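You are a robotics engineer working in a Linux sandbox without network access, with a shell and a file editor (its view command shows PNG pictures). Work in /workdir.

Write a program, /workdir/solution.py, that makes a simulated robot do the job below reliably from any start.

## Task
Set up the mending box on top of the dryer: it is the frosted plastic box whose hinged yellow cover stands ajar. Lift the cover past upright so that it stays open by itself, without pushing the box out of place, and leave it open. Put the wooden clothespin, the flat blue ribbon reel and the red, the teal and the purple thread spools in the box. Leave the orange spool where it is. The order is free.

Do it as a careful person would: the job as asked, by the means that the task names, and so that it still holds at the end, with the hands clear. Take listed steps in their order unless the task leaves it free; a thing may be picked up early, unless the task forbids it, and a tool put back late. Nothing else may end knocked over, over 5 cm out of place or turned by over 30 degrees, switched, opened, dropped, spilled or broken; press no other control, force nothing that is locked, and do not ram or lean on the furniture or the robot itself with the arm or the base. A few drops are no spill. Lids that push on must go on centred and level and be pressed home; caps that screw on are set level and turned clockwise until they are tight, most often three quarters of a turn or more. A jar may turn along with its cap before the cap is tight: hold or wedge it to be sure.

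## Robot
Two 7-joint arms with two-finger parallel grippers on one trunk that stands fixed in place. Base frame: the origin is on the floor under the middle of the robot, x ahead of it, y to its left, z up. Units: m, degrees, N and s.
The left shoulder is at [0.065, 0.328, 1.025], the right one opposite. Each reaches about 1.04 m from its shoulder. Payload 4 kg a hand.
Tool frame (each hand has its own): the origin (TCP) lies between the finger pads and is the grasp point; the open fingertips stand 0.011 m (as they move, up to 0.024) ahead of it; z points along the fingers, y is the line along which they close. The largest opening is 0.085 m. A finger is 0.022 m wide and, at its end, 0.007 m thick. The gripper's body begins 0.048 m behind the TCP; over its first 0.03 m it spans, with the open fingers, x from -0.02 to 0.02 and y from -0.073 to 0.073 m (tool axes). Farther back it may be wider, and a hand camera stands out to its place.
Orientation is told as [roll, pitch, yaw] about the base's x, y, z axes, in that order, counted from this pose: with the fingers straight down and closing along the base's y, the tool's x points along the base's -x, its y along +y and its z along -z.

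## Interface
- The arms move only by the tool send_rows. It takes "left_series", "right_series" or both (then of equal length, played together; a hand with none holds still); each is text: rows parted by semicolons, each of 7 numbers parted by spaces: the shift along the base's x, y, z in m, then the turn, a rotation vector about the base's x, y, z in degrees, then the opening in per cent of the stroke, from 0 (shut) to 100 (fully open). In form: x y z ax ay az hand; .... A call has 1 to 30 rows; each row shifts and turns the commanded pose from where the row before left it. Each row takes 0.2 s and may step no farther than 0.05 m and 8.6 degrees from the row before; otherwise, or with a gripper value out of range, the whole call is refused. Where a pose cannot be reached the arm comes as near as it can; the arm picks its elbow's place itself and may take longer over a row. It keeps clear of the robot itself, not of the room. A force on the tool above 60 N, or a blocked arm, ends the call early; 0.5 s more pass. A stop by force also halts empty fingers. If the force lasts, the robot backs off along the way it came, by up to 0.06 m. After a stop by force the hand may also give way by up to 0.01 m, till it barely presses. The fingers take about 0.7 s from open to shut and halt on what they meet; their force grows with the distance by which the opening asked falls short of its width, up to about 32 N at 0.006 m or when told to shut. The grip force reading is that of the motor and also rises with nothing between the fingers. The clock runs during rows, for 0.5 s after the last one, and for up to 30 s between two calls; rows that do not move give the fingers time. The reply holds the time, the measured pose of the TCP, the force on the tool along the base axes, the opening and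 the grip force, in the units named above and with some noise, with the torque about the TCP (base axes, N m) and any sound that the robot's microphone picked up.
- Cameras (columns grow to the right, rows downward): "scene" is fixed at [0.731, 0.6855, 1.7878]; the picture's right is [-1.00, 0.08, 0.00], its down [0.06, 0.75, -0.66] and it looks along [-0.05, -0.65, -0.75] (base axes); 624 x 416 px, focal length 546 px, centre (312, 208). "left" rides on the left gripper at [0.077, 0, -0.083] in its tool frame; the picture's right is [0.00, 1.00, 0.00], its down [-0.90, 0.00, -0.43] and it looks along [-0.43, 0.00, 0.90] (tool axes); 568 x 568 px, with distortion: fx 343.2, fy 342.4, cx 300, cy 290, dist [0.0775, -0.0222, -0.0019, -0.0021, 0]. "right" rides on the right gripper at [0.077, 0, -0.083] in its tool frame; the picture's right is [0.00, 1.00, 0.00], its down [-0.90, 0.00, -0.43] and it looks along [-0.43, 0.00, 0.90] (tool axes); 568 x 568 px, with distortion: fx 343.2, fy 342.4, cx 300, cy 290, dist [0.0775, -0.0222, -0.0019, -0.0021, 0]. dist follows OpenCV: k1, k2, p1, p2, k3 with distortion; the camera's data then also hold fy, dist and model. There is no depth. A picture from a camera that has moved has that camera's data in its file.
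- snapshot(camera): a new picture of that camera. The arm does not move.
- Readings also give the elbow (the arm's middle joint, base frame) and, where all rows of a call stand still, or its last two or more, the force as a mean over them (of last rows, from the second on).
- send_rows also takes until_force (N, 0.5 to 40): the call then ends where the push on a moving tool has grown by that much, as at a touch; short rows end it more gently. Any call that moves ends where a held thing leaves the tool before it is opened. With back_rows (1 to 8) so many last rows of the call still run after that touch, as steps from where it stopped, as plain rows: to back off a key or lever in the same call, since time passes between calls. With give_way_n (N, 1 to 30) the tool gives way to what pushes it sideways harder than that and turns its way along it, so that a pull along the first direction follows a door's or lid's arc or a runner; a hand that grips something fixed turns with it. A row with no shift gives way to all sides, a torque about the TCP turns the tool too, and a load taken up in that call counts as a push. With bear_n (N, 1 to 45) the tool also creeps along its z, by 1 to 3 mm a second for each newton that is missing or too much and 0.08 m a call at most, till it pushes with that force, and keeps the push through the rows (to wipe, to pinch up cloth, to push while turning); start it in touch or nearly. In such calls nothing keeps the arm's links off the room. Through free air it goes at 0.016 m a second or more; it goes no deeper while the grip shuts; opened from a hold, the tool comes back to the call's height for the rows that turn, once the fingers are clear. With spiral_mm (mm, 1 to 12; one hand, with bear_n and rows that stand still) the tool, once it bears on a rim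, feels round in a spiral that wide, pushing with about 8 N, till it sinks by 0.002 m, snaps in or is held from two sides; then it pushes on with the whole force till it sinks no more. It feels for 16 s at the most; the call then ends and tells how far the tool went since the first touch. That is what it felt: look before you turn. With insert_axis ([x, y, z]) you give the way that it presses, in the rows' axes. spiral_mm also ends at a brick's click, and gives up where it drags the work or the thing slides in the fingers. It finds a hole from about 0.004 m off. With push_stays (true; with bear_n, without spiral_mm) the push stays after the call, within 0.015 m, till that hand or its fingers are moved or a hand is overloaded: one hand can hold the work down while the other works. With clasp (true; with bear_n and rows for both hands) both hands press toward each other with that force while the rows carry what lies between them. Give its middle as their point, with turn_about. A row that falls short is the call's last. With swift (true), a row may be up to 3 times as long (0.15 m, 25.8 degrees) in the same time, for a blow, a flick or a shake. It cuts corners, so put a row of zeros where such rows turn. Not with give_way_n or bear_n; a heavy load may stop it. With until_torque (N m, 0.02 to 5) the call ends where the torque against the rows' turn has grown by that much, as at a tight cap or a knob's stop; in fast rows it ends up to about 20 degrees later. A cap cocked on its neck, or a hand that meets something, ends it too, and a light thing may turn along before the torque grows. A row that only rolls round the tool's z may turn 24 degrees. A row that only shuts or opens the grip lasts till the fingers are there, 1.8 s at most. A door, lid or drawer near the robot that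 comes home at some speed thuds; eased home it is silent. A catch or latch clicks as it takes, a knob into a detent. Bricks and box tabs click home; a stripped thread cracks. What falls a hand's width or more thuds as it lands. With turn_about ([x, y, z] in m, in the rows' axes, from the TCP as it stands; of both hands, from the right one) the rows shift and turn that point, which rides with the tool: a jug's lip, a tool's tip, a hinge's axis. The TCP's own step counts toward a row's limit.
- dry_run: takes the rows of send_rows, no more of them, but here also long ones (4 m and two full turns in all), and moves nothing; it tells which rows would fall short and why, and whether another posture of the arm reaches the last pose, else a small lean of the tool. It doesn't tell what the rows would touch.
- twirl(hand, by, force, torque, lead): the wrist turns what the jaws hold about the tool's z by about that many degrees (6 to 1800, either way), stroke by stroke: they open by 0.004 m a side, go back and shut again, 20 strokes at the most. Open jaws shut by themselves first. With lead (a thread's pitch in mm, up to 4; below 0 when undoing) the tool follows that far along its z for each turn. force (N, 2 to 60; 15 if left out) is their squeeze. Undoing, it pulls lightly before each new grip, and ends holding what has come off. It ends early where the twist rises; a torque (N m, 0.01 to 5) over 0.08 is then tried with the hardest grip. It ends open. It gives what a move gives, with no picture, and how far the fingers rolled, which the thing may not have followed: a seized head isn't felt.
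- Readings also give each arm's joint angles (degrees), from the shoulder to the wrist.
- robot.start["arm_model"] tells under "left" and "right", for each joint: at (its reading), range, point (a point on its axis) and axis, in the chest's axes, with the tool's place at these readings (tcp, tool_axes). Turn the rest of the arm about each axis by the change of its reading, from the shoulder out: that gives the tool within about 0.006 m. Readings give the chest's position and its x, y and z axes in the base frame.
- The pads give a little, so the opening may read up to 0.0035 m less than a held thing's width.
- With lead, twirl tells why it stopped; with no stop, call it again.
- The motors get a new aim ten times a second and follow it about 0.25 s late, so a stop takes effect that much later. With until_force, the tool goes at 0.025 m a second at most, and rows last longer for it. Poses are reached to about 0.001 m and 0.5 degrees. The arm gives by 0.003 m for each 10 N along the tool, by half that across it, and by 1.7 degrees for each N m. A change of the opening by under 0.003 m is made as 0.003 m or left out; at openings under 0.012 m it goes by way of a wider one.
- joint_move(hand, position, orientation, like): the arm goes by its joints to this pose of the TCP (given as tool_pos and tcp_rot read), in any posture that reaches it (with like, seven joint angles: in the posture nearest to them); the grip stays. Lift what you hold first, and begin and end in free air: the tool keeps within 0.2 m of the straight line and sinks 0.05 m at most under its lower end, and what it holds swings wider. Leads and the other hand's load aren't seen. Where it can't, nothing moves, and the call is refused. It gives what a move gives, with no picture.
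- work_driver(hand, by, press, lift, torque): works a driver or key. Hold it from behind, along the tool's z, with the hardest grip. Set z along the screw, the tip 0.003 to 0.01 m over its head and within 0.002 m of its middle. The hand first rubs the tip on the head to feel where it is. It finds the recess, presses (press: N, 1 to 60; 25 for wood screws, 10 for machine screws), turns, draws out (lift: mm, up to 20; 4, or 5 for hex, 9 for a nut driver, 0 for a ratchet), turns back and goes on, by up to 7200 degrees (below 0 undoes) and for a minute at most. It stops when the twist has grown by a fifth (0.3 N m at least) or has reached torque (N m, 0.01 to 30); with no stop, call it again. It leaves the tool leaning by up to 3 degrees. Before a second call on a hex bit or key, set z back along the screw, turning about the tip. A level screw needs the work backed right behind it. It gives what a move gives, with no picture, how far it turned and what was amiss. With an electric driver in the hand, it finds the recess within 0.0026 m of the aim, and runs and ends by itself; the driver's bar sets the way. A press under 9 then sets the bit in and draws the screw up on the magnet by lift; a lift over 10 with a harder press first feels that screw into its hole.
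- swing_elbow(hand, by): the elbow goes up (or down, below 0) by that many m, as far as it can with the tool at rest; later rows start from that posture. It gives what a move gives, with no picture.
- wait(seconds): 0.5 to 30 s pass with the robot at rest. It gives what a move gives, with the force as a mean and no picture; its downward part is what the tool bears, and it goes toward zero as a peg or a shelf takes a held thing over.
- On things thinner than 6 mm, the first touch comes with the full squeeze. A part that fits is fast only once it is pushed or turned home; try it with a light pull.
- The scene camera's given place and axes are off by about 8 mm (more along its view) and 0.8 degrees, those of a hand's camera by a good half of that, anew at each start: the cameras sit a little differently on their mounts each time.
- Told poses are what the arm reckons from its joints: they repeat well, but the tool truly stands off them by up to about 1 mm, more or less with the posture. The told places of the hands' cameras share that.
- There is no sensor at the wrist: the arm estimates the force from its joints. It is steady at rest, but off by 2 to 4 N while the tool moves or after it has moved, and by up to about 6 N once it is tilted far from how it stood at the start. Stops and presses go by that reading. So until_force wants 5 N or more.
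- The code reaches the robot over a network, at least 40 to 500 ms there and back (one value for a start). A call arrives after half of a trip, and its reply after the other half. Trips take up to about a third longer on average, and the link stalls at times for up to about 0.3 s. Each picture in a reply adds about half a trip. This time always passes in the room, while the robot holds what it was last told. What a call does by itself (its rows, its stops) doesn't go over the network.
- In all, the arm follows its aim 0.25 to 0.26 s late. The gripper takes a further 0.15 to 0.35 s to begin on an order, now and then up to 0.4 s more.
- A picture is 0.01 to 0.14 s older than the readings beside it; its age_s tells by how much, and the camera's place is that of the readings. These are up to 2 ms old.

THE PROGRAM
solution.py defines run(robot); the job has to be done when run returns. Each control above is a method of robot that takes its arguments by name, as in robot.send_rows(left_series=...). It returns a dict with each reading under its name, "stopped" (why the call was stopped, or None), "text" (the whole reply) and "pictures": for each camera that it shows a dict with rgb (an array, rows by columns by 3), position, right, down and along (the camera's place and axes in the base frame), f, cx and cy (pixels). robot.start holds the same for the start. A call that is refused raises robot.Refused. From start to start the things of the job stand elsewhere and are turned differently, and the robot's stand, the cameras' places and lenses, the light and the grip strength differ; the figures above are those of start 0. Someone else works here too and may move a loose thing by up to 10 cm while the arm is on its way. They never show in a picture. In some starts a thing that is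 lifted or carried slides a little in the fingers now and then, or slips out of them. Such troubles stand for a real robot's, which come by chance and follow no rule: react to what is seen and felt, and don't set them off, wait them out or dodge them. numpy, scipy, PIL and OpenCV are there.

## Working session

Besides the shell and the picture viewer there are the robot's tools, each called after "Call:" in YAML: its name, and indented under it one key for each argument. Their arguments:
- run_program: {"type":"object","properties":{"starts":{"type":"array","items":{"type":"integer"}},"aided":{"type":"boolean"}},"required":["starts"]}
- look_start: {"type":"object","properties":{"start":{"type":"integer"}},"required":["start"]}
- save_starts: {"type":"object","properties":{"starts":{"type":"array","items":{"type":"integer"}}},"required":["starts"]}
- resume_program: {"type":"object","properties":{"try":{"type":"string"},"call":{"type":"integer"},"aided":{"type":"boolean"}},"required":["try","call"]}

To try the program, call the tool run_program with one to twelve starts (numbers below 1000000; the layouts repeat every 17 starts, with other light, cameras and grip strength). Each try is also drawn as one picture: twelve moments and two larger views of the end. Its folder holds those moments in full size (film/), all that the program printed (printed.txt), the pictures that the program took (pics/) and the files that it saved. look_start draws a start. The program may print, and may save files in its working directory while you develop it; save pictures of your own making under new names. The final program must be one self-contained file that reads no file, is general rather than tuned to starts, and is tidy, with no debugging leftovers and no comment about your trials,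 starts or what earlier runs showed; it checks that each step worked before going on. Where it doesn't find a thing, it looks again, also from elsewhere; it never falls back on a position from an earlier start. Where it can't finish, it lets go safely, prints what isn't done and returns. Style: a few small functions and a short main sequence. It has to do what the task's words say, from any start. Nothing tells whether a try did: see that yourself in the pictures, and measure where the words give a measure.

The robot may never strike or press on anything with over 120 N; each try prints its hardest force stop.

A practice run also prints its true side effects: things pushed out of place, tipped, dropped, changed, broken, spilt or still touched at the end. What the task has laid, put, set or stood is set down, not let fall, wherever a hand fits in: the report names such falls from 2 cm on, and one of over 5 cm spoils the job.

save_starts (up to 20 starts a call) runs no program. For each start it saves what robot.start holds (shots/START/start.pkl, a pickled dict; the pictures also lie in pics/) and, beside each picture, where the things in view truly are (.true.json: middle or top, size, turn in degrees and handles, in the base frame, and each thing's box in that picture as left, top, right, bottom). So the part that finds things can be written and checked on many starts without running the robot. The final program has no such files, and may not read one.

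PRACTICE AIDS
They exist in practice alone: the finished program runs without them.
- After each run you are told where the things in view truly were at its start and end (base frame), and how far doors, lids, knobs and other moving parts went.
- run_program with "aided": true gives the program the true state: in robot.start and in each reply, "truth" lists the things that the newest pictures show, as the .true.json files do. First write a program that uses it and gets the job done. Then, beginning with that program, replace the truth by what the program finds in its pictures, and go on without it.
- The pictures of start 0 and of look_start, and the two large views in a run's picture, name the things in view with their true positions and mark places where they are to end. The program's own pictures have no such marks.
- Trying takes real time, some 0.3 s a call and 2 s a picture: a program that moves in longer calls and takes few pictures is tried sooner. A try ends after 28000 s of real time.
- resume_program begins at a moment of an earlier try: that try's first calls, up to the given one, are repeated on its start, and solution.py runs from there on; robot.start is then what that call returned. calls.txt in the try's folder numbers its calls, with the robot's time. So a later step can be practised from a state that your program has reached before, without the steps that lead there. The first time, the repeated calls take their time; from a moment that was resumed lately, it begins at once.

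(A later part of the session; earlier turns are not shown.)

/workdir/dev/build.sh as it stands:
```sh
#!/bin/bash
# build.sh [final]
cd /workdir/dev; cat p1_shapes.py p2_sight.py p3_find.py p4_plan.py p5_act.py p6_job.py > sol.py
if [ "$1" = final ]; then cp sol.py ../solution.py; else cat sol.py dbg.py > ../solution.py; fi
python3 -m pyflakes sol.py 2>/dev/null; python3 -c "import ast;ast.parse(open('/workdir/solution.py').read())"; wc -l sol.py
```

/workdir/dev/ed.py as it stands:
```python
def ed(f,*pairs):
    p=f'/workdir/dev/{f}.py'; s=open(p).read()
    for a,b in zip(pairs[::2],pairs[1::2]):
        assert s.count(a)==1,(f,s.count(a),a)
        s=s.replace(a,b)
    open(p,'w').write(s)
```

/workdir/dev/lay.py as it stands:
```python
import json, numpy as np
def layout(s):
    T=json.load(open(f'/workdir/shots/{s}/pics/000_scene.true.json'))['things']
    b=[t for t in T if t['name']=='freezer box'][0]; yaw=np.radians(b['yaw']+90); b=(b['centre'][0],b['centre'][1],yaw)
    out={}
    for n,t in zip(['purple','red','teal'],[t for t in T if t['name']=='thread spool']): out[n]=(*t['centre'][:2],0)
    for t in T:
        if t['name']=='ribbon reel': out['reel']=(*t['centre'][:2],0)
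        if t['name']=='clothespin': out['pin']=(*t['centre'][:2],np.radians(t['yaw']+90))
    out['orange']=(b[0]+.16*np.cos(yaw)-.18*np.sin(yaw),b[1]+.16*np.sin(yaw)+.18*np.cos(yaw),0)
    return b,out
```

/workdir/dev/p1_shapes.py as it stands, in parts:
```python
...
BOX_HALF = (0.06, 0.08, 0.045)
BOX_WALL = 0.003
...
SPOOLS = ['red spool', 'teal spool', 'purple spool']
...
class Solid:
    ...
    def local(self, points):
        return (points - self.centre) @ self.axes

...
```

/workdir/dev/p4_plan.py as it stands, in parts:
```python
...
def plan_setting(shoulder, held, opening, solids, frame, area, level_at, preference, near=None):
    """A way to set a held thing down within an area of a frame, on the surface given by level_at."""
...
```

```bash
cd /workdir/dev; cat p6_job.py dbg.py sim.py
```

```text
# ---------------------------------------------------------------- the job

def survey(work):
    """Find the box, calibrate the cameras on its cover, and find the things."""
    pictures = [work.picture()]
    work.box, share = find_box(pictures[0])
    if share < 0.6:
        raise Trouble('the box was not found')
    work.cupboard = block((0.18, 1), (-1, 1), (0.37, 1)).moved(work.box.position, work.box.rotation)
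    work.arms = [arm for arm in (work.left, work.right) if norm(work.box.position - arm.shoulder) < 0.98]
    for arm in reversed(work.arms):
        for view in ((-35, 50, 25), (0, 30, 0), (35, 50, -25), (0, 68, 0)):
            work.aim_camera(arm, work.box.cover[0].centre, *view, 0.24)
            pictures.append(work.picture(arm))
    work.box, share = fit_box(pictures, fit_box(pictures[1:], work.box)[0], calibrate=True)
    if share < 0.85:
        raise Trouble('the pictures of the box do not agree')
    for picture in pictures:
        work.study(picture)
    for name in EVERYTHING:
        seek(work, name)
    margin = Solid(np.zeros(3), np.add(BOX_HALF, 0.05)).moved(work.box.position, work.box.rotation)
    points = np.vstack([margin.corners()] + [thing.hull.corners() for thing in work.others()])
    work.known_top = ConvexHull(points[:, :2]).equations


def seek(work, name):
    """Look for a thing with the scene camera, then all round the box with the hands' cameras."""
    if name not in work.things:
        work.look()
    for x, y in LOOKOUTS:
        if name not in work.things:
            point = work.box.position + work.box.rotation @ [x, y, 0]
            arm = min(work.arms, key=lambda arm: norm(point - arm.shoulder))
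            arm.asked = STROKE
            work.aim_camera(arm, point, distance=0.33)
            work.look(arm)
    return work.things.get(name)


def box_tilt(work):
    """The tilt of the fingers with which the left arm reaches down into the back of the box."""
    point = work.box.position + work.box.rotation @ [0.025, 0, 0.03]
    rotation = within_reach(work.left.shoulder, point, tool_rotation(bearing(point - work.left.shoulder), 22))
    return np.degrees(np.arccos(-rotation[2, 2])) + 2


def best_grasp(work, name, arms, wanted_tilt=None, box=None):
    """The cheapest grasp by these arms; narrow fingers are tried where wide ones have little room."""
    thing, grasps = work.things[name], []
    for extra in (0.022, 0.008):
        for arm in arms:
            if norm(thing.position - arm.shoulder) < REACH + TOOL_LENGTH + 0.02:
                opening = round(min(thing.width + extra, STROKE), 3)
                solids = work.obstacles(name, box) + work.bounds(arm)
                plan = plan_grasp(arm.shoulder, thing, solids, opening, wanted_tilt)
                grasps.append(Grasp(plan.cost, plan, arm, opening, wanted_tilt))
        if any(grasp.cost < 0.5 for grasp in grasps):
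            break
    return min(grasps, key=lambda grasp: grasp.cost, default=Grasp(np.inf, None, None, None, None))


def choose_grasp(work, name):
    """A grasp that leads straight into the box if there is a fair one, else one for fetching it nearer."""
    direct = best_grasp(work, name, [work.left], box_tilt(work))
    if direct.cost < 0.9:
        return direct
    fetch = best_grasp(work, name, work.arms)
    return direct if direct.cost < fetch.cost + 0.7 else fetch


def hover(work, arm, plan, plan_again):
    """Go to the free end of a plan's way, look from there, and fit the plan to what is seen."""
    work.travel(arm, plan.way)
    work.look(arm)
    fresh = plan_again(plan.values)
    if fresh.cost > 1.5 * plan.cost + 1 or norm(fresh.way[-1][0] - arm.position) > 0.04:
        raise Trouble('something is no longer where it was')
    return fresh


def pick(work, name, grasp):
    """Take a thing and lift it."""
    def plan_again(near):
        if name not in work.things:
            raise Trouble(f'the {name} is no longer where it was')
        solids = work.obstacles(name) + work.bounds(arm)
        return plan_grasp(arm.shoulder, work.things[name], solids, grasp.opening, grasp.tilt, near)

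    if grasp.cost > 30:
        raise Trouble(f'no hand can get at the {name}')
    arm, arm.asked = grasp.arm, grasp.opening
    plan = hover(work, arm, grasp.plan, plan_again)
    thing = work.things.pop(name)
    if arm.descend(plan.way) < 0.004:
        arm.set_opening(0)
    if arm.asked == 0 and 0.7 * thing.width < arm.opening < thing.width + 0.009:
        arm.load = in_fingers(thing, arm.position, arm.rotation)
    else:
        arm.set_opening(grasp.opening)
    arm.retreat(plan.way)
    work.look(arm)
    if not arm.load:
        raise Trouble(f'the fingers missed the {name}')


def plan_into_box(work, arm, near=None):
    """A way to set the load down in the part of the box that the hand can reach.

    The reel lies in the middle and bears the clothespin and two spools in a row;
    the third spool stands in the back corner towards which the hand points.
    """
    box, load, ahead = work.box, arm.load, turn('Z', bearing(work.box.position - arm.shoulder))
    side = np.sign(box.rotation[:, 1] @ ahead[:, 0])
    corner = box.position + box.rotation @ [0.03, 0.049 * side, 0]
    reel = work.things['ribbon reel'].position if work.in_box('ribbon reel') else np.zeros(3)
    solids = [box.shell] + work.obstacles()[1:] + work.bounds(arm)

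    def level_at(spots):
        return support_height(spots, box, work.others())

    def preference(spots, _):
        along, across, _ = ((spots - reel) @ ahead).T
        if load.name == 'ribbon reel':
            return short_of(norm(spots - corner), 0.055, 0.035)
        if load.name == 'clothespin':
            return np.minimum(((across + 0.021 * side) / 0.008) ** 2 + (along / 0.03) ** 2, 1.5)
        feet = np.c_[spots[:, :2], level_at(spots) + 0.018]
        room = np.min([solid.distance(feet) for solid in solids], axis=0)
        off = np.hypot(along, across)
        on_reel = 0.8 + short_of(-off, -0.021, 0.006) + short_of(abs(along), 0.018, 0.015)
        return (off < REEL_SEAT) * on_reel + np.minimum(short_of(room, 0.0175, 0.003), 2)

    x, y = np.subtract(BOX_HALF[:2], BOX_WALL + load.width / 2)
    areas = [[(-min(x, 0.035), x), (-y, y)], [(0.01, 0.04), sorted([0.04 * side, 0.058 * side])]]
    plans = [plan_setting(arm.shoulder, load, arm.opening, solids, (box.position, box.rotation), area, level_at,
                          preference, near) for area in areas[:2 if near is None and load.name in SPOOLS else 1]]
    return min(plans, key=lambda plan: plan.cost)


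def plan_onto_top(work, arm, near=None):
    """A way to set the load down in the open, where the left hand can take it for the box."""
    box, shoulder = work.box, work.left.shoulder
    easy = max(norm((box.position - shoulder)[:2]) - 0.04, 0.7)

    def preference(spots, axes):
        outside = (spots[:, :2] @ work.known_top[:, :2].T + work.known_top[:, 2]).max(1)
        room = np.min([solid.distance(spots + 0.02 * UP) for solid in work.obstacles()], axis=0)
        across = abs(np.cross(axes, spots - shoulder)[:, 2]) / norm(spots - shoulder)
        return (short_of(-outside, 0, 0.005) + short_of(room, 0.05 + arm.load.width / 2, 0.03)
                + short_of(-norm(spots - shoulder), -easy, 0.06) + arm.load.lying * across ** 2
                + short_of(-box.body.local(spots)[:, 0], 0.04, 0.06))

    return plan_setting(arm.shoulder, arm.load, arm.opening, work.obstacles() + work.bounds(arm),
                        (box.position, box.rotation), [(-0.22, 0.08), (-0.3, 0.3)], lambda spots: TOP, preference, near)


def set_down(work, arm, planner, plan):
    """Lower the load till it touches or the planned way ends, let go and withdraw."""
    def plan_again(near):
        if not arm.load:
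            raise Trouble(f'the {name} slipped out of the fingers')
        return planner(work, arm, near)

    name = arm.load.name
    plan = hover(work, arm, plan, plan_again)
    if arm.descend(plan.way) > 0.02 or not arm.load:
        arm.retreat(plan.way)
        raise Trouble(f'the {name} did not get to its place')
    thing, arm.load = arm.carried()[0], None
    arm.set_opening(release_opening(arm.opening))
    level = support_height(thing.position, work.box, work.others())
    work.things[name] = resting(name, *thing.position[:2], bearing(thing.rotation[:, 2]), level, thing.lying)
    work.sharpness[name] = 0
    arm.retreat(plan.way)
    arm.set_opening(STROKE)
    work.look(arm)


def put_aside(work):
    """Set whatever a hand holds down on the top."""
    arm = work.loaded_arm()
    if arm:
        set_down(work, arm, plan_onto_top, plan_onto_top(work, arm))


def clear_behind_cover(work):
    """Fetch the things that would be harder to get at once the cover stands open."""
    put_aside(work)
    for name in WANTED:
        x, y, _ = work.box.body.local(work.things[name].position) if seek(work, name) else np.zeros(3)
        if x > 0 and abs(y) < 0.2:
            later = best_grasp(work, name, work.arms, box=Box(*work.box.values[:3], OPEN_ANGLE))
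            now = best_grasp(work, name, work.arms) if later.cost > 0.4 else later
            if now.cost < later.cost - 0.15:
                pick(work, name, now)
                put_aside(work)


def cover_push(box, shoulder):
    """Poses in which the shut fingertips enter under the cover's tab and lead it round its hinge."""
    angles = np.arange(box.angle - 6, OPEN_ANGLE, 2.3)
    radii = np.interp(angles, [28, 70, 120], [0.112, 0.131, 0.127])
    tips = box.hinge + apply(turn('ZY', box.yaw, angles), np.c_[-radii, 0 * radii, 0 * radii - 0.003])
    for tilt in range(72, 40, -4):
        rotation = tool_rotation((bearing(box.hinge - shoulder) + box.yaw) / 2, tilt)
        places = tips - rotation @ [0.011, 0, 0.024]
        entry = places[0] - 0.055 * rotation[:, 2]
        if wrist_reach(shoulder, entry, rotation) > 0.33:
            break
    return [(place, rotation) for place in [entry, *places, places[-1] - 0.08 * rotation[:, 2]]]


def open_cover(work):
    arm, box = work.left, work.box
    if box.angle > STAYS_OPEN:
        return
    arm.asked = 0
    work.travel(arm, cover_push(box, arm.shoulder)[::-1])
    work.look(arm)
    if norm(work.box.position - box.position) > 0.015:
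        raise Trouble('the box is no longer where it was')
    arm.follow(cover_push(work.box, arm.shoulder), 0.015)
    work.box, arm.asked, pictures = Box(*work.box.values[:3], OPEN_ANGLE), STROKE, []
    for swing in (-20, 20):
        work.aim_camera(arm, work.box.hinge + 0.02 * UP, swing, 55)
        pictures.append(work.picture(arm))
    fits = [fit_box(pictures, Box(*work.box.values[:3], angle)) for angle in (OPEN_ANGLE, 75, 30)]
    work.box = max(fits, key=lambda fit: fit[1])[0]
    if work.box.angle <= STAYS_OPEN:
        raise Trouble('the cover is not open far enough')


def stow(work, name):
    """Bring a thing into the box, by way of a place on the top where the first grip does not allow that."""
    for patience in (5, 6, 9, 20):
        direct = True
        if not work.loaded_arm():
            if not seek(work, name):
                raise Trouble(f'the {name} was not found')
            if work.in_box(name):
                return
            open_cover(work)
            grasp = choose_grasp(work, name)
            direct = grasp.tilt is not None
            pick(work, name, grasp)
        plan = plan_into_box(work, work.left) if direct and work.left.load else None
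        if plan and plan.cost < patience:
            set_down(work, work.left, plan_into_box, plan)
        else:
            put_aside(work)
    if not work.in_box(name):
        raise Trouble(f'the {name} is not in the box')


def inspect(work):
    """Look over the box and the top, so that what has not stayed as it was left shows up."""
    work.left.asked = STROKE
    work.aim_camera(work.left, work.box.hinge - 0.04 * UP, tilt=35)
    work.look(work.left)
    withdraw(work)
    work.look()


def withdraw(work):
    for arm in work.arms:
        work.park(arm)


def not_done(work):
    jobs = [f'the {name} is not in the box' for name in WANTED if not work.in_box(name)]
    return jobs + ['the cover is not open'] * bool(work.box.angle <= STAYS_OPEN)


def persist(step, work, *arguments, tries=5):
    """Repeat a step till it works; each try starts from what the cameras have shown by then."""
    for _ in range(tries):
        try:
            step(work, *arguments)
            return True
        except (Trouble, work.robot.Refused) as trouble:
            print('Trouble:', trouble)
    return False


def run(robot):
    work = Workplace(robot)
    for arm in work.arms:
        arm.follow([(arm.position * [1, 1, 0] + arm.rest[0] * UP, arm.rotation)])
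        arm.unwind()
    if not persist(survey, work, tries=4):
        print('Not done: the box was not found, so nothing was touched.')
        return
    persist(clear_behind_cover, work)
    for _ in range(3):
        if not_done(work) and persist(open_cover, work):
            for name in WANTED:
                persist(stow, work, name)
                persist(put_aside, work)
            persist(inspect, work)
    persist(withdraw, work)
    print('Not done: ' + '; '.join(not_done(work)) if not_done(work) else 'Done.')


# ======== DEBUG (dev only)
import pickle, time, traceback
_log = open('log.txt', 'w'); _S = {'truth': None, 'n': 0, 't': 0, 'looks': []}
np.set_printoptions(precision=1, suppress=True, linewidth=200)
def log(*a):
    print('%3d %5.1f' % (_S['n'], _S['t']), *a, file=_log, flush=True)
def print(*a, _p=print, **k):
    _p(*a, **k)
    if 'file' not in k: log('PRINT', *a)
class _Robot:
    def __init__(s, r): s.r = r; s.start = r.start; s.Refused = r.Refused
    def __getattr__(s, name):
        def call(**kw):
            _S['n'] += 1
            out = getattr(s.r, name)(**kw)
            _S['t'] = out.get('time_s', _S['t'])
            if name == 'snapshot': _S['truth'] = out.get('truth'); _S['data'] = {k: v for k, v in out['pictures'][kw['camera']].items()}
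            if out.get('stopped'): log('STOP', name, out['stopped'])
            _S['reply'] = out
            return out
        return call
def _errors(work):
    if not _S['truth']: return ' '.join('%s(%.3f %.3f %.3f%s)' % (n[:3], *t.position, 'L' * t.lying) for n, t in work.things.items())
    out = []
    for t in _S['truth']:
        if t['name'] == 'freezer box': out.append('box%s' % (np.r_[(work.box.position[:2] - t['centre'][:2]) * 1000, (work.box.yaw - t['yaw']) % 180 - 90]))
        if t['name'] == 'freezer box lid': out.append('lid %.0f/%.0f' % (work.box.angle, t['now']))
    things = dict(work.things); things.update({t.name + '*': t for a in (work.left, work.right) for t in a.carried()})
    for n, th in things.items():
        c = [np.array(t['centre']) + [0, 0, .0035 * ('pin' in n)] for t in _S['truth'] if t['name'].split()[-1] == th.name.split()[-1]]
        e = min((th.position - p for p in c), key=norm, default=None)
        if e is not None and not ('spool' in n and norm(e) > .05): out.append('%s%s%s(%.0f %.0f %.0f)' % (n[:3], '*' * n.endswith('*'), 'L' * (th.lying and th.round), *e * 1000))
    return ' '.join(out) + ' unk:' + ','.join(n[:3] for n in EVERYTHING if n not in work.things)
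def _wrap(owner, name, after=None, before=None):
    f = getattr(owner, name) if owner else globals()[name]
    def g(*a, **k):
        if before: before(*a, **k)
        r = f(*a, **k)
        if after: after(r, *a, **k)
        return r
    setattr(owner, name, g) if owner else globals().__setitem__(name, g)
def _state(r, work, arm=None):
    _S['looks'].append(dict(n=_S['n'], camera=r.camera, data={k: v for k, v in _S['data'].items() if k != 'rgb'}, truth=_S['truth'], gains=work.gains, mounts=dict(work.mounts),
        box=work.box and work.box.values, things={n: (t.position, t.rotation, t.lying) for n, t in work.things.items()},
        arms={a.side: (a.position, a.rotation, a.opening, a.load and (a.load.name, a.load.position, a.load.rotation, a.load.lying)) for a in (work.left, work.right)}))
_wrap(Workplace, 'picture', _state)
_wrap(Workplace, 'look', lambda r, w, arm=None: log('look', arm.side[0] if arm else 's', _errors(w)))
_wrap(None, 'survey', lambda r, w: log('survey', _errors(w), {k: v * 1000 for k, v in w.mounts.items()}))
_wrap(None, 'open_cover', lambda r, w: log('cover', _errors(w)))
_G = np.array([1, 1, 1, 1, 1000, 1000, 1000]); _P = np.array([1000, 1000, 1, 1, 1, 1, 1000])
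_wrap(None, 'pick', before=lambda w, n, g: log('PICK', n, g.arm and g.arm.side, 'open', g.opening, 'want', g.tilt and round(g.tilt), 'cost %.2f' % g.cost, g.plan and ('gap %.1f' % (g.plan.gap * 1000), g.plan.values * _G)))
_wrap(None, 'set_down', before=lambda w, a, f, p: log('SET', a.load.name, f.__name__, 'cost %.2f gap %.1f' % (p.cost, p.gap * 1000), p.values * _P))
def _arrived(r, a, poses, *x, **k):
    e = (a.position - poses[-1][0]) * 1000; d = np.degrees(Rotation.from_matrix(a.rotation @ poses[-1][1].T).magnitude())
    if k or norm(e) > 2.5 or d > 1.2: log('  at', a.side[0], e, '%.1fdeg' % d, 'F', np.array(_S['reply'][a.side + '_wrist_force']), 'q', np.round(_S['reply'][a.side + '_joint angles']).astype(int))
_wrap(Arm, 'follow', _arrived)
_wrap(Arm, 'unwind', before=lambda a: log('  unwind', a.side[0], a.joints.astype(int)))
_wrap(Arm, 'reaches', lambda r, a, p: r or log('  short', a.side[0], a.joints.astype(int), _S['reply']['text'][:150]))
_wrap(Arm, 'set_opening', lambda r, a, o: o == 0 and log('  shut', round(a.opening * 1000, 1)))
_run = run
def run(robot):
    t = time.time()
    try: _run(_Robot(robot))
    except Exception: log(traceback.format_exc()); print(traceback.format_exc()[-400:])
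    log('real %.0f cpu %.0f' % (time.time() - t, time.process_time())); pickle.dump(_S['looks'], open('looks.pkl', 'wb'))
"""planning-only simulation: sim.py [layouts]"""
import sys,time,pickle,glob,json; sys.path.insert(0,'/workdir/dev')
exec(''.join(open(f'/workdir/dev/{f}.py').read() for f in ('p1_shapes','p2_sight','p3_find','p4_plan','p5_act','p6_job')))
from lay import layout
np.set_printoptions(precision=0,suppress=True,linewidth=190)
NAMES={'orange spool':'orange','red spool':'red','teal spool':'teal','purple spool':'purple','ribbon reel':'reel','clothespin':'pin'}
def world(s,angle=28.8):
    b,T=layout(s); box=Box(b[0],b[1],np.degrees(b[2]),angle)
    if 'pin' not in T:
        p=box.position+box.rotation@[.05,-.13 if s==10 else -.15,0]; T['pin']=(p[0],p[1],b[2])
    return box,{n:resting(n,T[k][0],T[k][1],np.degrees(T[k][2]),TOP,k=='pin') for n,k in NAMES.items() if k in T}
class R:
    Refused=KeyError; start=pickle.load(open('/workdir/shots/0/start.pkl','rb'))
def _follow(a,poses,step=0,**k): a.position,a.rotation=poses[-1]; a.opening=a.opening if a.load else a.asked
def _open(a,o):
    a.asked=o; a.opening=o if o else CUR['w']
Arm.follow=_follow; Arm.set_opening=_open; Arm.reaches=lambda a,p:True; Arm.wound_up=lambda a:False; Arm.unwind=lambda a:None
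Workplace.look=lambda w,a=None:None
Workplace.route=lambda w,a,g:[g]
CUR={}; _pick=pick; _set=set_down; OUT=[]
def pick(w,n,g):
    CUR['w']=w.things[n].width-.0003; OUT.append('P%s:%s %.2f g%.0f t%.0f'%(g.arm.side[0] if g.arm else '-',n[:3],g.cost,g.plan.gap*1000,g.plan.values[1])); _pick(w,n,g)
def set_down(w,a,f,p):
    OUT.append('top %.2f;'%p.cost if f is plan_onto_top else 'BOX %.2f g%.0f (%.0f,%.0f) l%.0f f%.0f\n   '%(p.cost,p.gap*1000,*(p.values[:2]*1000),p.values[4],p.values[6]*1000)); _set(w,a,f,p)
def open_cover(w): w.box=Box(*w.box.values[:3],OPEN_ANGLE)
def make(s,seed=None):
    w=Workplace(R); w.box,w.things=world(s)
    w.cupboard=block((0.18,1),(-1,1),(0.37,1)).moved(w.box.position,w.box.rotation)
    w.arms=[a for a in w.arms if norm(w.box.position-a.shoulder)<.98]
    for a in (w.left,w.right): a.position,a.rotation=a.rest
    margin=Solid(np.zeros(3),np.add(BOX_HALF,0.05)).moved(w.box.position,w.box.rotation)
    w.known_top=ConvexHull(np.vstack([margin.corners()]+[t.hull.corners() for t in w.others()])[:,:2]).equations
    return w
def one(s):
    OUT.clear(); w=make(s); t=time.time()
    globals()['print']=lambda *a:OUT.append(' '.join(map(str,a)))
    persist(clear_behind_cover,w,tries=2); open_cover(w); OUT.append('OPEN\n   ')
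    for n in WANTED: persist(stow,w,n,tries=2); persist(put_aside,w)
    sys.stdout.write('L%d %.0fs %s %s\n'%(s,time.time()-t,' '.join(OUT),not_done(w))); sys.stdout.flush()
if __name__=='__main__':
    for s in map(int,sys.argv[1:]): one(s)
```

```bash
cd /workdir/dev; export OMP_NUM_THREADS=1 OPENBLAS_NUM_THREADS=1; cat ed.py; python3 - <<'E'
from ed import ed
ed('p6_job','''    x, y = np.subtract(BOX_HALF[:2], BOX_WALL + load.width / 2)
    areas = [[(-min(x, 0.035), x), (-y, y)], [(0.01, 0.04), sorted([0.04 * side, 0.058 * side])]]
    plans = [plan_setting(arm.shoulder, load, arm.opening, solids, (box.position, box.rotation), area, level_at,
                          preference, near) for area in areas[:2 if near is None and load.name in SPOOLS else 1]]
''','''    floor = np.outer(np.subtract(BOX_HALF[:2], BOX_WALL + load.width / 2), [-1, 1]).clip([[-0.035], [-1]])
    seats = [corner] + [reel + along * ahead[:, 0] for along in (0.018, -0.018) if reel.any()]
    areas = [(box.body.local(seat)[:2, None] + [-0.012, 0.012]).clip(floor[:, :1], floor[:, 1:])
             for seat in seats if near is None and load.name in SPOOLS]
    plans = [plan_setting(arm.shoulder, load, arm.opening, solids, (box.position, box.rotation), area, level_at,
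                          preference, near) for area in [floor] + areas]
''')
E
(python3 sim.py 5 4 > s1.txt 2>&1 &) ; python3 sim.py 0 14 > s2.txt 2>&1; sleep 20; cat s1.txt s2.txt; ./build.sh
```

```text
def ed(f,*pairs):
    p=f'/workdir/dev/{f}.py'; s=open(p).read()
    for a,b in zip(pairs[::2],pairs[1::2]):
        assert s.count(a)==1,(f,s.count(a),a)
        s=s.replace(a,b)
    open(p,'w').write(s)
L5 75s OPEN
    Pr:rib 0.06 g18 t25 top 0.03; Pl:rib 0.04 g29 t28 BOX 0.22 g5 (0,1) l-0 f0
    Pl:clo 0.27 g30 t27 BOX 0.14 g6 (8,-18) l-1 f0
    Pr:red 0.04 g30 t26 top 0.00; Pl:red 0.04 g30 t28 BOX 0.24 g5 (28,47) l-0 f0
    Pl:tea 0.17 g17 t67 top 0.00; Pl:tea 0.04 g30 t28 BOX 0.90 g7 (19,9) l-0 f0
    Pl:pur 0.10 g30 t31 BOX 1.47 g5 (-20,5) l4 f7
    []
L0 57s OPEN
    Pl:rib 0.04 g20 t32 BOX 0.31 g5 (1,-1) l-0 f2
    Pr:clo 0.23 g30 t25 top 0.07; Pl:clo 0.23 g30 t31 BOX 0.14 g5 (7,20) l2 f0
    Pr:red 0.04 g30 t32 top 0.00; Pl:red 0.04 g30 t32 BOX 0.34 g4 (28,-46) l-2 f0
    Pl:tea 0.04 g30 t32 BOX 0.89 g7 (19,-7) l-0 f0
    Pl:pur 0.04 g30 t31 BOX 1.13 g5 (-17,-5) l-0 f2
    []
L14 84s Pr:tea 0.43 g5 t82 top 0.00; OPEN
    Pr:rib 0.05 g24 t38 top 0.00; Pl:rib 0.05 g30 t35 BOX 0.83 g4 (9,4) l5 f9
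    Pl:clo 0.36 g10 t33 BOX 0.18 g5 (16,-16) l-3 f0
    Pl:red 0.05 g26 t35 BOX 0.90 g7 (25,14) l-1 f0
    Pl:tea 0.05 g30 t35 BOX 1.20 g5 (-11,6) l4 f3
    Pl:pur 0.05 g30 t35 BOX 2.31 g3 (30,52) l-9 f17
    []
1218 sol.py
```

Call:
run_program:
  starts: [0,1,5,6,7,10,14]
  aided: true

```text
start 0: the program ran to its end; ended at 438 s after 161 calls; force stops 0; side effects: none; picture: runs/011_start0/film.png
truly, at the start (base frame, m): freezer box lid middle [0.856, 0.12, 1.105], turned to 28.8 degrees (shut 0.0, open 125.0); clothespin middle [0.802, -0.182, 0.983], turned 136.0 degrees; freezer box middle [0.85, 0.12, 1.025], turned -90.0 degrees; ribbon reel middle [0.73, 0.052, 0.99], turned 158.0 degrees; thread spool middle [0.819, 0.317, 1.002], turned 148.0 degrees; thread spool middle [0.9, -0.206, 1.002], turned -45.0 degrees; thread spool middle [0.686, 0.13, 1.002], turned -52.0 degrees; dryer chime key middle [0.553, -0.196, 0.873], slid to -0.0 (shut 0.0, open 0.002); dryer power key middle [0.553, 0.174, 0.851], slid to -0.0 (shut 0.0, open 0.002); dryer low heat key middle [0.553, -0.139, 0.873], slid to -0.0 (shut 0.0, open 0.002); washer chime key middle [0.553, 0.54, 0.873], slid to -0.0 (shut 0.0, open 0.002); dryer program dial middle [0.546, 0.091, 0.902], turned to 0.0 degrees (shut 0.0, open 315.0); dryer more dry key middle [0.553, -0.082, 0.873], slid to -0.0 (shut 0.0, open 0.002); washer soak key middle [0.553, 0.597, 0.873], slid to -0.0 (shut 0.0, open 0.002); washer hot key middle [0.553, 0.654, 0.873], slid to -0.0 (shut 0.0, open 0.002)
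truly, at the end (base frame, m): freezer box lid middle [0.942, 0.12, 1.131], turned to 117.3 degrees (shut 0.0, open 125.0); clothespin middle [0.86, 0.143, 1.007], turned 96.0 degrees; freezer box middle [0.851, 0.12, 1.025], turned -90.0 degrees; ribbon reel middle [0.854, 0.123, 0.994], turned 178.0 degrees; thread spool middle [0.832, 0.117, 1.026], turned 141.0 degrees; thread spool middle [0.88, 0.075, 1.006], turned -49.0 degrees; thread spool middle [0.869, 0.112, 1.026], turned -48.0 degrees; dryer chime key middle [0.553, -0.196, 0.873], slid to -0.0 (shut 0.0, open 0.002)
truly, parts that move: freezer box lid turns from 0 (shut) to 125 (open) degrees: 28.8 at the start, 28.8 to 117.3 on the way, 117.3 at the end; dryer chime key slides from 0 (shut) to 2 (open) mm: -0 at the start, -0 to -0 on the way, -0 at the end; dryer power key slides from 0 (shut) to 2 (open) mm: -0 at the start, -0 to -0 on the way, -0 at the end; dryer low heat key slides from 0 (shut) to 2 (open) mm: -0 at the start, -0 to -0 on the way, -0 at the end; washer chime key slides from 0 (shut) to 2 (open) mm: -0 at the start, -0 to -0 on the way, -0 at the end; dryer program dial turns from 0 (shut) to 315 (open) degrees: 0 at the start, 0 to 0 on the way, 0 at the end; dryer more dry key slides from 0 (shut) to 2 (open) mm: -0 at the start, -0 to -0 on the way, -0 at the end; washer soak key slides from 0 (shut) to 2 (open) mm: -0 at the start, -0 to -0 on the way, -0 at the end
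Done.

start 1: the program ran to its end; ended at 272 s after 111 calls; force stops 0; side effects: none; picture: runs/011_start1/film.png
truly, at the start (base frame, m): freezer box lid middle [0.556, 0.57, 1.105], turned to 28.8 degrees (shut 0.0, open 125.0); clothespin middle [0.54, 0.405, 0.983], turned -73.0 degrees; freezer box middle [0.55, 0.57, 1.025], turned -90.0 degrees; ribbon reel middle [0.806, 0.245, 0.99], turned 114.0 degrees; thread spool middle [0.609, 0.802, 1.002], turned -44.0 degrees; thread spool middle [0.582, 0.3, 1.002], turned 86.0 degrees; thread spool middle [0.454, 0.629, 1.002], turned 99.0 degrees; dryer program dial middle [0.246, 0.541, 0.902], turned to 0.0 degrees (shut 0.0, open 315.0); dryer power key middle [0.253, 0.624, 0.851], slid to -0.0 (shut 0.0, open 0.002); dryer start key middle [0.253, 0.451, 0.851], slid to -0.0 (shut 0.0, open 0.002); dryer more dry key middle [0.253, 0.368, 0.873], slid to -0.0 (shut 0.0, open 0.002); utility sponge middle [0.6, -0.63, 0.931]; washer chime key middle [0.253, 0.99, 0.873], slid to -0.0 (shut 0.0, open 0.002)
truly, at the end (base frame, m): freezer box lid middle [0.641, 0.57, 1.132], turned to 116.0 degrees (shut 0.0, open 125.0); clothespin middle [0.564, 0.553, 1.007], turned -56.0 degrees; freezer box middle [0.551, 0.57, 1.025], turned -90.0 degrees; ribbon reel middle [0.553, 0.569, 0.994], turned 124.0 degrees; thread spool middle [0.532, 0.563, 1.026], turned -70.0 degrees; thread spool middle [0.578, 0.619, 1.006], turned 130.0 degrees; thread spool middle [0.564, 0.587, 1.026], turned 97.0 degrees; clothespin jaw middle [0.566, 0.554, 1.015], turned to -0.0 degrees (shut 0.0, open 16.0); dryer more dry key middle [0.253, 0.368, 0.873], slid to -0.0 (shut 0.0, open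 0.002); dryer low heat key middle [0.253, 0.311, 0.873], slid to -0.0 (shut 0.0, open 0.002); dryer chime key middle [0.253, 0.254, 0.873], slid to -0.0 (shut 0.0, open 0.002); dryer program dial middle [0.246, 0.541, 0.902], turned to 0.0 degrees (shut 0.0, open 315.0)
truly, parts that move: freezer box lid turns from 0 (shut) to 125 (open) degrees: 28.8 at the start, 28.8 to 116 on the way, 116 at the end; dryer program dial turns from 0 (shut) to 315 (open) degrees: 0 at the start, 0 to 0 on the way, 0 at the end; dryer power key slides from 0 (shut) to 2 (open) mm: -0 at the start, -0 to -0 on the way, -0 at the end; dryer start key slides from 0 (shut) to 2 (open) mm: -0 at the start, -0 to -0 on the way, -0 at the end; dryer more dry key slides from 0 (shut) to 2 (open) mm: -0 at the start, -0 to -0 on the way, -0 at the end; washer chime key slides from 0 (shut) to 2 (open) mm: -0 at the start, -0 to -0 on the way, -0 at the end; clothespin jaw turns from 0 (shut) to 16 (open) degrees: -0 at the start, -0 to -0 on the way, -0 at the end; dryer low heat key slides from 0 (shut) to 2 (open) mm: -0 at the start, -0 to -0 on the way, -0 at the end
Done.

start 5: the program ran to its end; ended at 450 s after 179 calls; force stops 0; side effects: none; picture: runs/011_start5/film.png
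truly, at the start (base frame, m): freezer box lid middle [0.796, 0.01, 1.105], turned to 28.8 degrees (shut 0.0, open 125.0); clothespin middle [0.725, 0.17, 0.983], turned -59.0 degrees; freezer box middle [0.792, 0.014, 1.025], turned -135.0 degrees; ribbon reel middle [0.828, -0.269, 0.99], turned -52.0 degrees; thread spool middle [0.904, 0.221, 1.002], turned 32.0 degrees; thread spool middle [0.798, -0.187, 1.002], turned -39.0 degrees; thread spool middle [0.965, 0.057, 1.002], turned 24.0 degrees; dryer program dial middle [0.556, 0.209, 0.902], turned to 0.0 degrees (shut 0.0, open 315.0); dryer start key middle [0.498, 0.14, 0.851], slid to -0.0 (shut 0.0, open 0.002); dryer more dry key middle [0.439, 0.081, 0.873], slid to -0.0 (shut 0.0, open 0.002); dryer power key middle [0.62, 0.262, 0.851], slid to -0.0 (shut 0.0, open 0.002); dryer low heat key middle [0.399, 0.041, 0.873], slid to -0.0 (shut 0.0, open 0.002); clothespin jaw middle [0.727, 0.172, 0.991], turned to -0.0 degrees (shut 0.0, open 16.0); dryer chime key middle [0.359, 0.001, 0.873], slid to -0.0 (shut 0.0, open 0.002); washer water valve middle [0.835, -0.623, 1.113], turned to 0.0 degrees (shut -90.0, open 0.0)
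truly, at the end (base frame, m): freezer box lid middle [0.858, -0.052, 1.13], turned to 118.9 degrees (shut 0.0, open 125.0); freezer box middle [0.792, 0.013, 1.025], turned -135.0 degrees; ribbon reel middle [0.794, 0.01, 0.994], turned -87.0 degrees; thread spool middle [0.784, 0.031, 1.026], turned -9.0 degrees; thread spool middle [0.848, 0.028, 1.006], turned -11.0 degrees; thread spool middle [0.812, 0.008, 1.026], turned 49.0 degrees; dryer program dial middle [0.556, 0.209, 0.902], turned to 0.0 degrees (shut 0.0, open 315.0)
truly, parts that move: freezer box lid turns from 0 (shut) to 125 (open) degrees: 28.8 at the start, 28.8 to 118.9 on the way, 118.9 at the end; dryer program dial turns from 0 (shut) to 315 (open) degrees: 0 at the start, 0 to 0 on the way, 0 at the end; dryer start key slides from 0 (shut) to 2 (open) mm: -0 at the start, -0 to -0 on the way, -0 at the end; dryer more dry key slides from 0 (shut) to 2 (open) mm: -0 at the start, -0 to -0 on the way, -0 at the end; dryer power key slides from 0 (shut) to 2 (open) mm: -0 at the start, -0 to -0 on the way, -0 at the end; dryer low heat key slides from 0 (shut) to 2 (open) mm: -0 at the start, -0 to -0 on the way, -0 at the end; clothespin jaw turns from 0 (shut) to 16 (open) degrees: -0 at the start, -0 to -0 on the way, -0 at the end; dryer chime key slides from 0 (shut) to 2 (open) mm: -0 at the start, -0 to -0 on the way, -0 at the end
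Done.

start 6: the program ran to its end; ended at 815 s after 320 calls; force stops 0; side effects: freezer box tipped; freezer box was pushed out of place; picture: runs/011_start6/film.png
truly, at the start (base frame, m): freezer box lid middle [0.796, 0.01, 1.105], turned to 28.8 degrees (shut 0.0, open 125.0); clothespin middle [0.65, 0.03, 0.983], turned -138.0 degrees; freezer box middle [0.792, 0.014, 1.025], turned -135.0 degrees; ribbon reel middle [0.775, -0.342, 0.99], turned -150.0 degrees; thread spool middle [0.991, -0.007, 1.002], turned -24.0 degrees; thread spool middle [0.746, -0.151, 1.002], turned 4.0 degrees; thread spool middle [0.738, 0.19, 1.002], turned -36.0 degrees; dryer program dial middle [0.556, 0.209, 0.902], turned to 0.0 degrees (shut 0.0, open 315.0); dryer start key middle [0.498, 0.14, 0.851], slid to -0.0 (shut 0.0, open 0.002); dryer more dry key middle [0.439, 0.081, 0.873], slid to -0.0 (shut 0.0, open 0.002); dryer power key middle [0.62, 0.262, 0.851], slid to -0.0 (shut 0.0, open 0.002); dryer low heat key middle [0.399, 0.041, 0.873], slid to -0.0 (shut 0.0, open 0.002); clothespin jaw middle [0.651, 0.029, 0.991], turned to -0.0 degrees (shut 0.0, open 16.0); dryer chime key middle [0.359, 0.001, 0.873], slid to -0.0 (shut 0.0, open 0.002); washer water valve middle [0.835, -0.623, 1.113], turned to 0.0 degrees (shut -90.0, open 0.0)
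truly, at the end (base frame, m): freezer box lid middle [0.867, -0.06, 0.983], turned to 93.0 degrees (shut 0.0, open 125.0); clothespin middle [0.756, 0.017, 1.02], turned -133.0 degrees; freezer box middle [0.782, 0.02, 1.042], turned -133.0 degrees; ribbon reel middle [0.774, 0.055, 1.014], turned -133.0 degrees; thread spool middle [0.775, 0.168, 1.002], turned -53.0 degrees; thread spool middle [0.813, 0.077, 0.998], turned 46.0 degrees; thread spool middle [0.795, 0.028, 0.999], turned -126.0 degrees; dryer program dial middle [0.556, 0.209, 0.902], turned to 0.0 degrees (shut 0.0, open 315.0)
truly, parts that move: freezer box lid turns from 0 (shut) to 125 (open) degrees: 28.8 at the start, 28.8 to 125 on the way, 93 at the end; dryer program dial turns from 0 (shut) to 315 (open) degrees: 0 at the start, 0 to 0 on the way, 0 at the end; dryer start key slides from 0 (shut) to 2 (open) mm: -0 at the start, -0 to -0 on the way, -0 at the end; dryer more dry key slides from 0 (shut) to 2 (open) mm: -0 at the start, -0 to -0 on the way, -0 at the end; dryer power key slides from 0 (shut) to 2 (open) mm: -0 at the start, -0 to -0 on the way, -0 at the end; dryer low heat key slides from 0 (shut) to 2 (open) mm: -0 at the start, -0 to -0 on the way, -0 at the end; clothespin jaw turns from 0 (shut) to 16 (open) degrees: -0 at the start, -0 to 0.9 on the way, -0 at the end; dryer chime key slides from 0 (shut) to 2 (open) mm: -0 at the start, -0 to -0 on the way, -0 at the end
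Trouble: the left hand did not arrive (None)
Trouble: the purple spool did not get to its place
Trouble: the purple spool did not get to its place
Trouble: the purple spool did not get to its place
Trouble: the purple spool did not get to its place
Trouble: the purple spool did not get to its place
Trouble: the purple spool did not get to its place
Trouble: the purple spool did not get to its place
Trouble: the purple spool did not get to its place
Trouble: the purple spool did not get to its place
Trouble: the purple spool did not get to its place
Trouble: the purple spool did not get to its place
Trouble: the purple spool did not get to its place
Trouble: the purple spool did not get to its place
Trouble: the purple spool did not get to its place
Trouble: the purple spool did not get to its place
Not done: the purple spool is not in the box

start 7: the program ran to its end; ended at 335 s after 142 calls; force stops 0; side effects: none; picture: runs/011_start7/film.png
truly, at the start (base frame, m): freezer box lid middle [0.856, 0.12, 1.105], turned to 28.8 degrees (shut 0.0, open 125.0); clothespin middle [0.913, -0.021, 0.983], turned -97.0 degrees; freezer box middle [0.85, 0.12, 1.025], turned -90.0 degrees; ribbon reel middle [1.05, -0.191, 0.99], turned 135.0 degrees; thread spool middle [0.724, 0.171, 1.002], turned -118.0 degrees; thread spool middle [0.743, -0.106, 1.002], turned -165.0 degrees; thread spool middle [0.946, 0.35, 1.002], turned 170.0 degrees; dryer chime key middle [0.553, -0.196, 0.873], slid to -0.0 (shut 0.0, open 0.002); dryer power key middle [0.553, 0.174, 0.851], slid to -0.0 (shut 0.0, open 0.002); dryer low heat key middle [0.553, -0.139, 0.873], slid to -0.0 (shut 0.0, open 0.002); washer chime key middle [0.553, 0.54,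 0.873], slid to -0.0 (shut 0.0, open 0.002); dryer program dial middle [0.546, 0.091, 0.902], turned to 0.0 degrees (shut 0.0, open 315.0); dryer more dry key middle [0.553, -0.082, 0.873], slid to -0.0 (shut 0.0, open 0.002); washer soak key middle [0.553, 0.597, 0.873], slid to -0.0 (shut 0.0, open 0.002); washer hot key middle [0.553, 0.654, 0.873], slid to -0.0 (shut 0.0, open 0.002)
truly, at the end (base frame, m): freezer box lid middle [0.944, 0.12, 1.13], turned to 119.3 degrees (shut 0.0, open 125.0); freezer box middle [0.851, 0.12, 1.025], turned -90.0 degrees; ribbon reel middle [0.857, 0.122, 0.994], turned 178.0 degrees; thread spool middle [0.837, 0.117, 1.026], turned -115.0 degrees; thread spool middle [0.882, 0.071, 1.006], turned -170.0 degrees; thread spool middle [0.877, 0.12, 1.026], turned 157.0 degrees; dryer chime key middle [0.553, -0.196, 0.873], slid to -0.0 (shut 0.0, open 0.002)
truly, parts that move: freezer box lid turns from 0 (shut) to 125 (open) degrees: 28.8 at the start, 28.8 to 119.3 on the way, 119.3 at the end; dryer chime key slides from 0 (shut) to 2 (open) mm: -0 at the start, -0 to -0 on the way, -0 at the end; dryer power key slides from 0 (shut) to 2 (open) mm: -0 at the start, -0 to -0 on the way, -0 at the end; dryer low heat key slides from 0 (shut) to 2 (open) mm: -0 at the start, -0 to -0 on the way, -0 at the end; washer chime key slides from 0 (shut) to 2 (open) mm: -0 at the start, -0 to -0 on the way, -0 at the end; dryer program dial turns from 0 (shut) to 315 (open) degrees: 0 at the start, 0 to 0 on the way, 0 at the end; dryer more dry key slides from 0 (shut) to 2 (open) mm: -0 at the start, -0 to -0 on the way, -0 at the end; washer soak key slides from 0 (shut) to 2 (open) mm: -0 at the start, -0 to -0 on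 the way, -0 at the end
Done.

start 10: the program ran to its end; ended at 358 s after 142 calls; force stops 0; side effects: none; picture: runs/011_start10/film.png
truly, at the start (base frame, m): freezer box lid middle [0.856, 0.07, 1.105], turned to 28.8 degrees (shut 0.0, open 125.0); freezer box middle [0.85, 0.07, 1.025], turned -90.0 degrees; ribbon reel middle [0.933, -0.137, 0.99], turned 161.0 degrees; thread spool middle [0.872, 0.185, 1.002], turned 178.0 degrees; thread spool middle [0.704, -0.12, 1.002], turned 162.0 degrees; thread spool middle [0.718, 0.093, 1.002], turned 119.0 degrees; dryer chime key middle [0.553, -0.246, 0.873], slid to -0.0 (shut 0.0, open 0.002); dryer low heat key middle [0.553, -0.189, 0.873], slid to -0.0 (shut 0.0, open 0.002); washer chime key middle [0.553, 0.49, 0.873], slid to -0.0 (shut 0.0, open 0.002); dryer more dry key middle [0.553, -0.132, 0.873], slid to -0.0 (shut 0.0, open 0.002); washer soak key middle [0.553, 0.547, 0.873], slid to -0.0 (shut 0.0, open 0.002); dryer power key middle [0.553, 0.124, 0.851], slid to -0.0 (shut 0.0, open 0.002); dryer program dial middle [0.546, 0.041, 0.902], turned to 0.0 degrees (shut 0.0, open 315.0); washer hot key middle [0.553, 0.604, 0.873], slid to -0.0 (shut 0.0, open 0.002); dryer start key middle [0.553, -0.049, 0.851], slid to -0.0 (shut 0.0, open 0.002)
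truly, at the end (base frame, m): freezer box lid middle [0.945, 0.07, 1.129], turned to 120.3 degrees (shut 0.0, open 125.0); clothespin middle [0.865, 0.092, 1.007], turned 101.0 degrees; freezer box middle [0.851, 0.07, 1.025], turned -90.0 degrees; ribbon reel middle [0.858, 0.071, 0.994], turned -169.0 degrees; thread spool middle [0.838, 0.063, 1.026], turned -130.0 degrees; thread spool middle [0.88, 0.022, 1.006], turned 165.0 degrees; thread spool middle [0.871, 0.059, 1.026], turned 128.0 degrees; dryer chime key middle [0.553, -0.246, 0.873], slid to -0.0 (shut 0.0, open 0.002); dryer low heat key middle [0.553, -0.189, 0.873], slid to -0.0 (shut 0.0, open 0.002)
truly, parts that move: freezer box lid turns from 0 (shut) to 125 (open) degrees: 28.8 at the start, 28.8 to 120.3 on the way, 120.3 at the end; dryer chime key slides from 0 (shut) to 2 (open) mm: -0 at the start, -0 to -0 on the way, -0 at the end; dryer low heat key slides from 0 (shut) to 2 (open) mm: -0 at the start, -0 to -0 on the way, -0 at the end; washer chime key slides from 0 (shut) to 2 (open) mm: -0 at the start, -0 to -0 on the way, -0 at the end; dryer more dry key slides from 0 (shut) to 2 (open) mm: -0 at the start, -0 to -0 on the way, -0 at the end; washer soak key slides from 0 (shut) to 2 (open) mm: -0 at the start, -0 to -0 on the way, -0 at the end; dryer power key slides from 0 (shut) to 2 (open) mm: -0 at the start, -0 to -0 on the way, -0 at the end; dryer program dial turns from 0 (shut) to 315 (open) degrees: 0 at the start, 0 to 0 on the way, 0 at the end
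Done.

start 14: the program ran to its end; ended at 484 s after 185 calls; force stops 0; side effects: none; picture: runs/011_start14/film.png
truly, at the start (base frame, m): freezer box lid middle [0.867, 0.081, 1.105], turned to 28.8 degrees (shut 0.0, open 125.0); freezer box middle [0.863, 0.085, 1.025], turned -135.0 degrees; ribbon reel middle [0.936, -0.17, 0.99], turned -42.0 degrees; thread spool middle [0.826, 0.287, 1.002], turned -175.0 degrees; thread spool middle [0.622, -0.144, 1.002], turned -66.0 degrees; thread spool middle [0.972, 0.03, 1.002], turned -93.0 degrees; dryer more dry key middle [0.51, 0.152, 0.873], slid to -0.0 (shut 0.0, open 0.002); dryer program dial middle [0.627, 0.28, 0.902], turned to 0.0 degrees (shut 0.0, open 315.0); dryer low heat key middle [0.47, 0.112, 0.873], slid to -0.0 (shut 0.0, open 0.002); dryer start key middle [0.569, 0.21, 0.851], slid to -0.0 (shut 0.0, open 0.002); dryer chime key middle [0.429, 0.071, 0.873], slid to -0.0 (shut 0.0, open 0.002); dryer power key middle [0.691, 0.333, 0.851], slid to -0.0 (shut 0.0, open 0.002)
truly, at the end (base frame, m): freezer box lid middle [0.929, 0.018, 1.13], turned to 119.6 degrees (shut 0.0, open 125.0); clothespin middle [0.864, 0.063, 1.007], turned 44.0 degrees; freezer box middle [0.863, 0.084, 1.025], turned -135.0 degrees; ribbon reel middle [0.874, 0.081, 0.994], turned -42.0 degrees; thread spool middle [0.824, 0.058, 1.006], turned 158.0 degrees; thread spool middle [0.892, 0.083, 1.026], turned -37.0 degrees; thread spool middle [0.865, 0.101, 1.026], turned -151.0 degrees; dryer program dial middle [0.627, 0.28, 0.902], turned to 0.0 degrees (shut 0.0, open 315.0); tap spout middle [0.589, -0.759, 1.13], turned to 0.0 degrees (shut 0.0, open 60.0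)
truly, parts that move: freezer box lid turns from 0 (shut) to 125 (open) degrees: 28.8 at the start, 28.8 to 119.6 on the way, 119.6 at the end; dryer more dry key slides from 0 (shut) to 2 (open) mm: -0 at the start, -0 to -0 on the way, -0 at the end; dryer program dial turns from 0 (shut) to 315 (open) degrees: 0 at the start, 0 to 0 on the way, 0 at the end; dryer low heat key slides from 0 (shut) to 2 (open) mm: -0 at the start, -0 to -0 on the way, -0 at the end; dryer start key slides from 0 (shut) to 2 (open) mm: -0 at the start, -0 to -0 on the way, -0 at the end; dryer chime key slides from 0 (shut) to 2 (open) mm: -0 at the start, -0 to -0 on the way, -0 at the end; dryer power key slides from 0 (shut) to 2 (open) mm: -0 at the start, -0 to -0 on the way, -0 at the end; tap spout turns from 0 (shut) to 60 (open) degrees: 0 at the start, 0 to 0 on the way, 0 at the end
Done.
```

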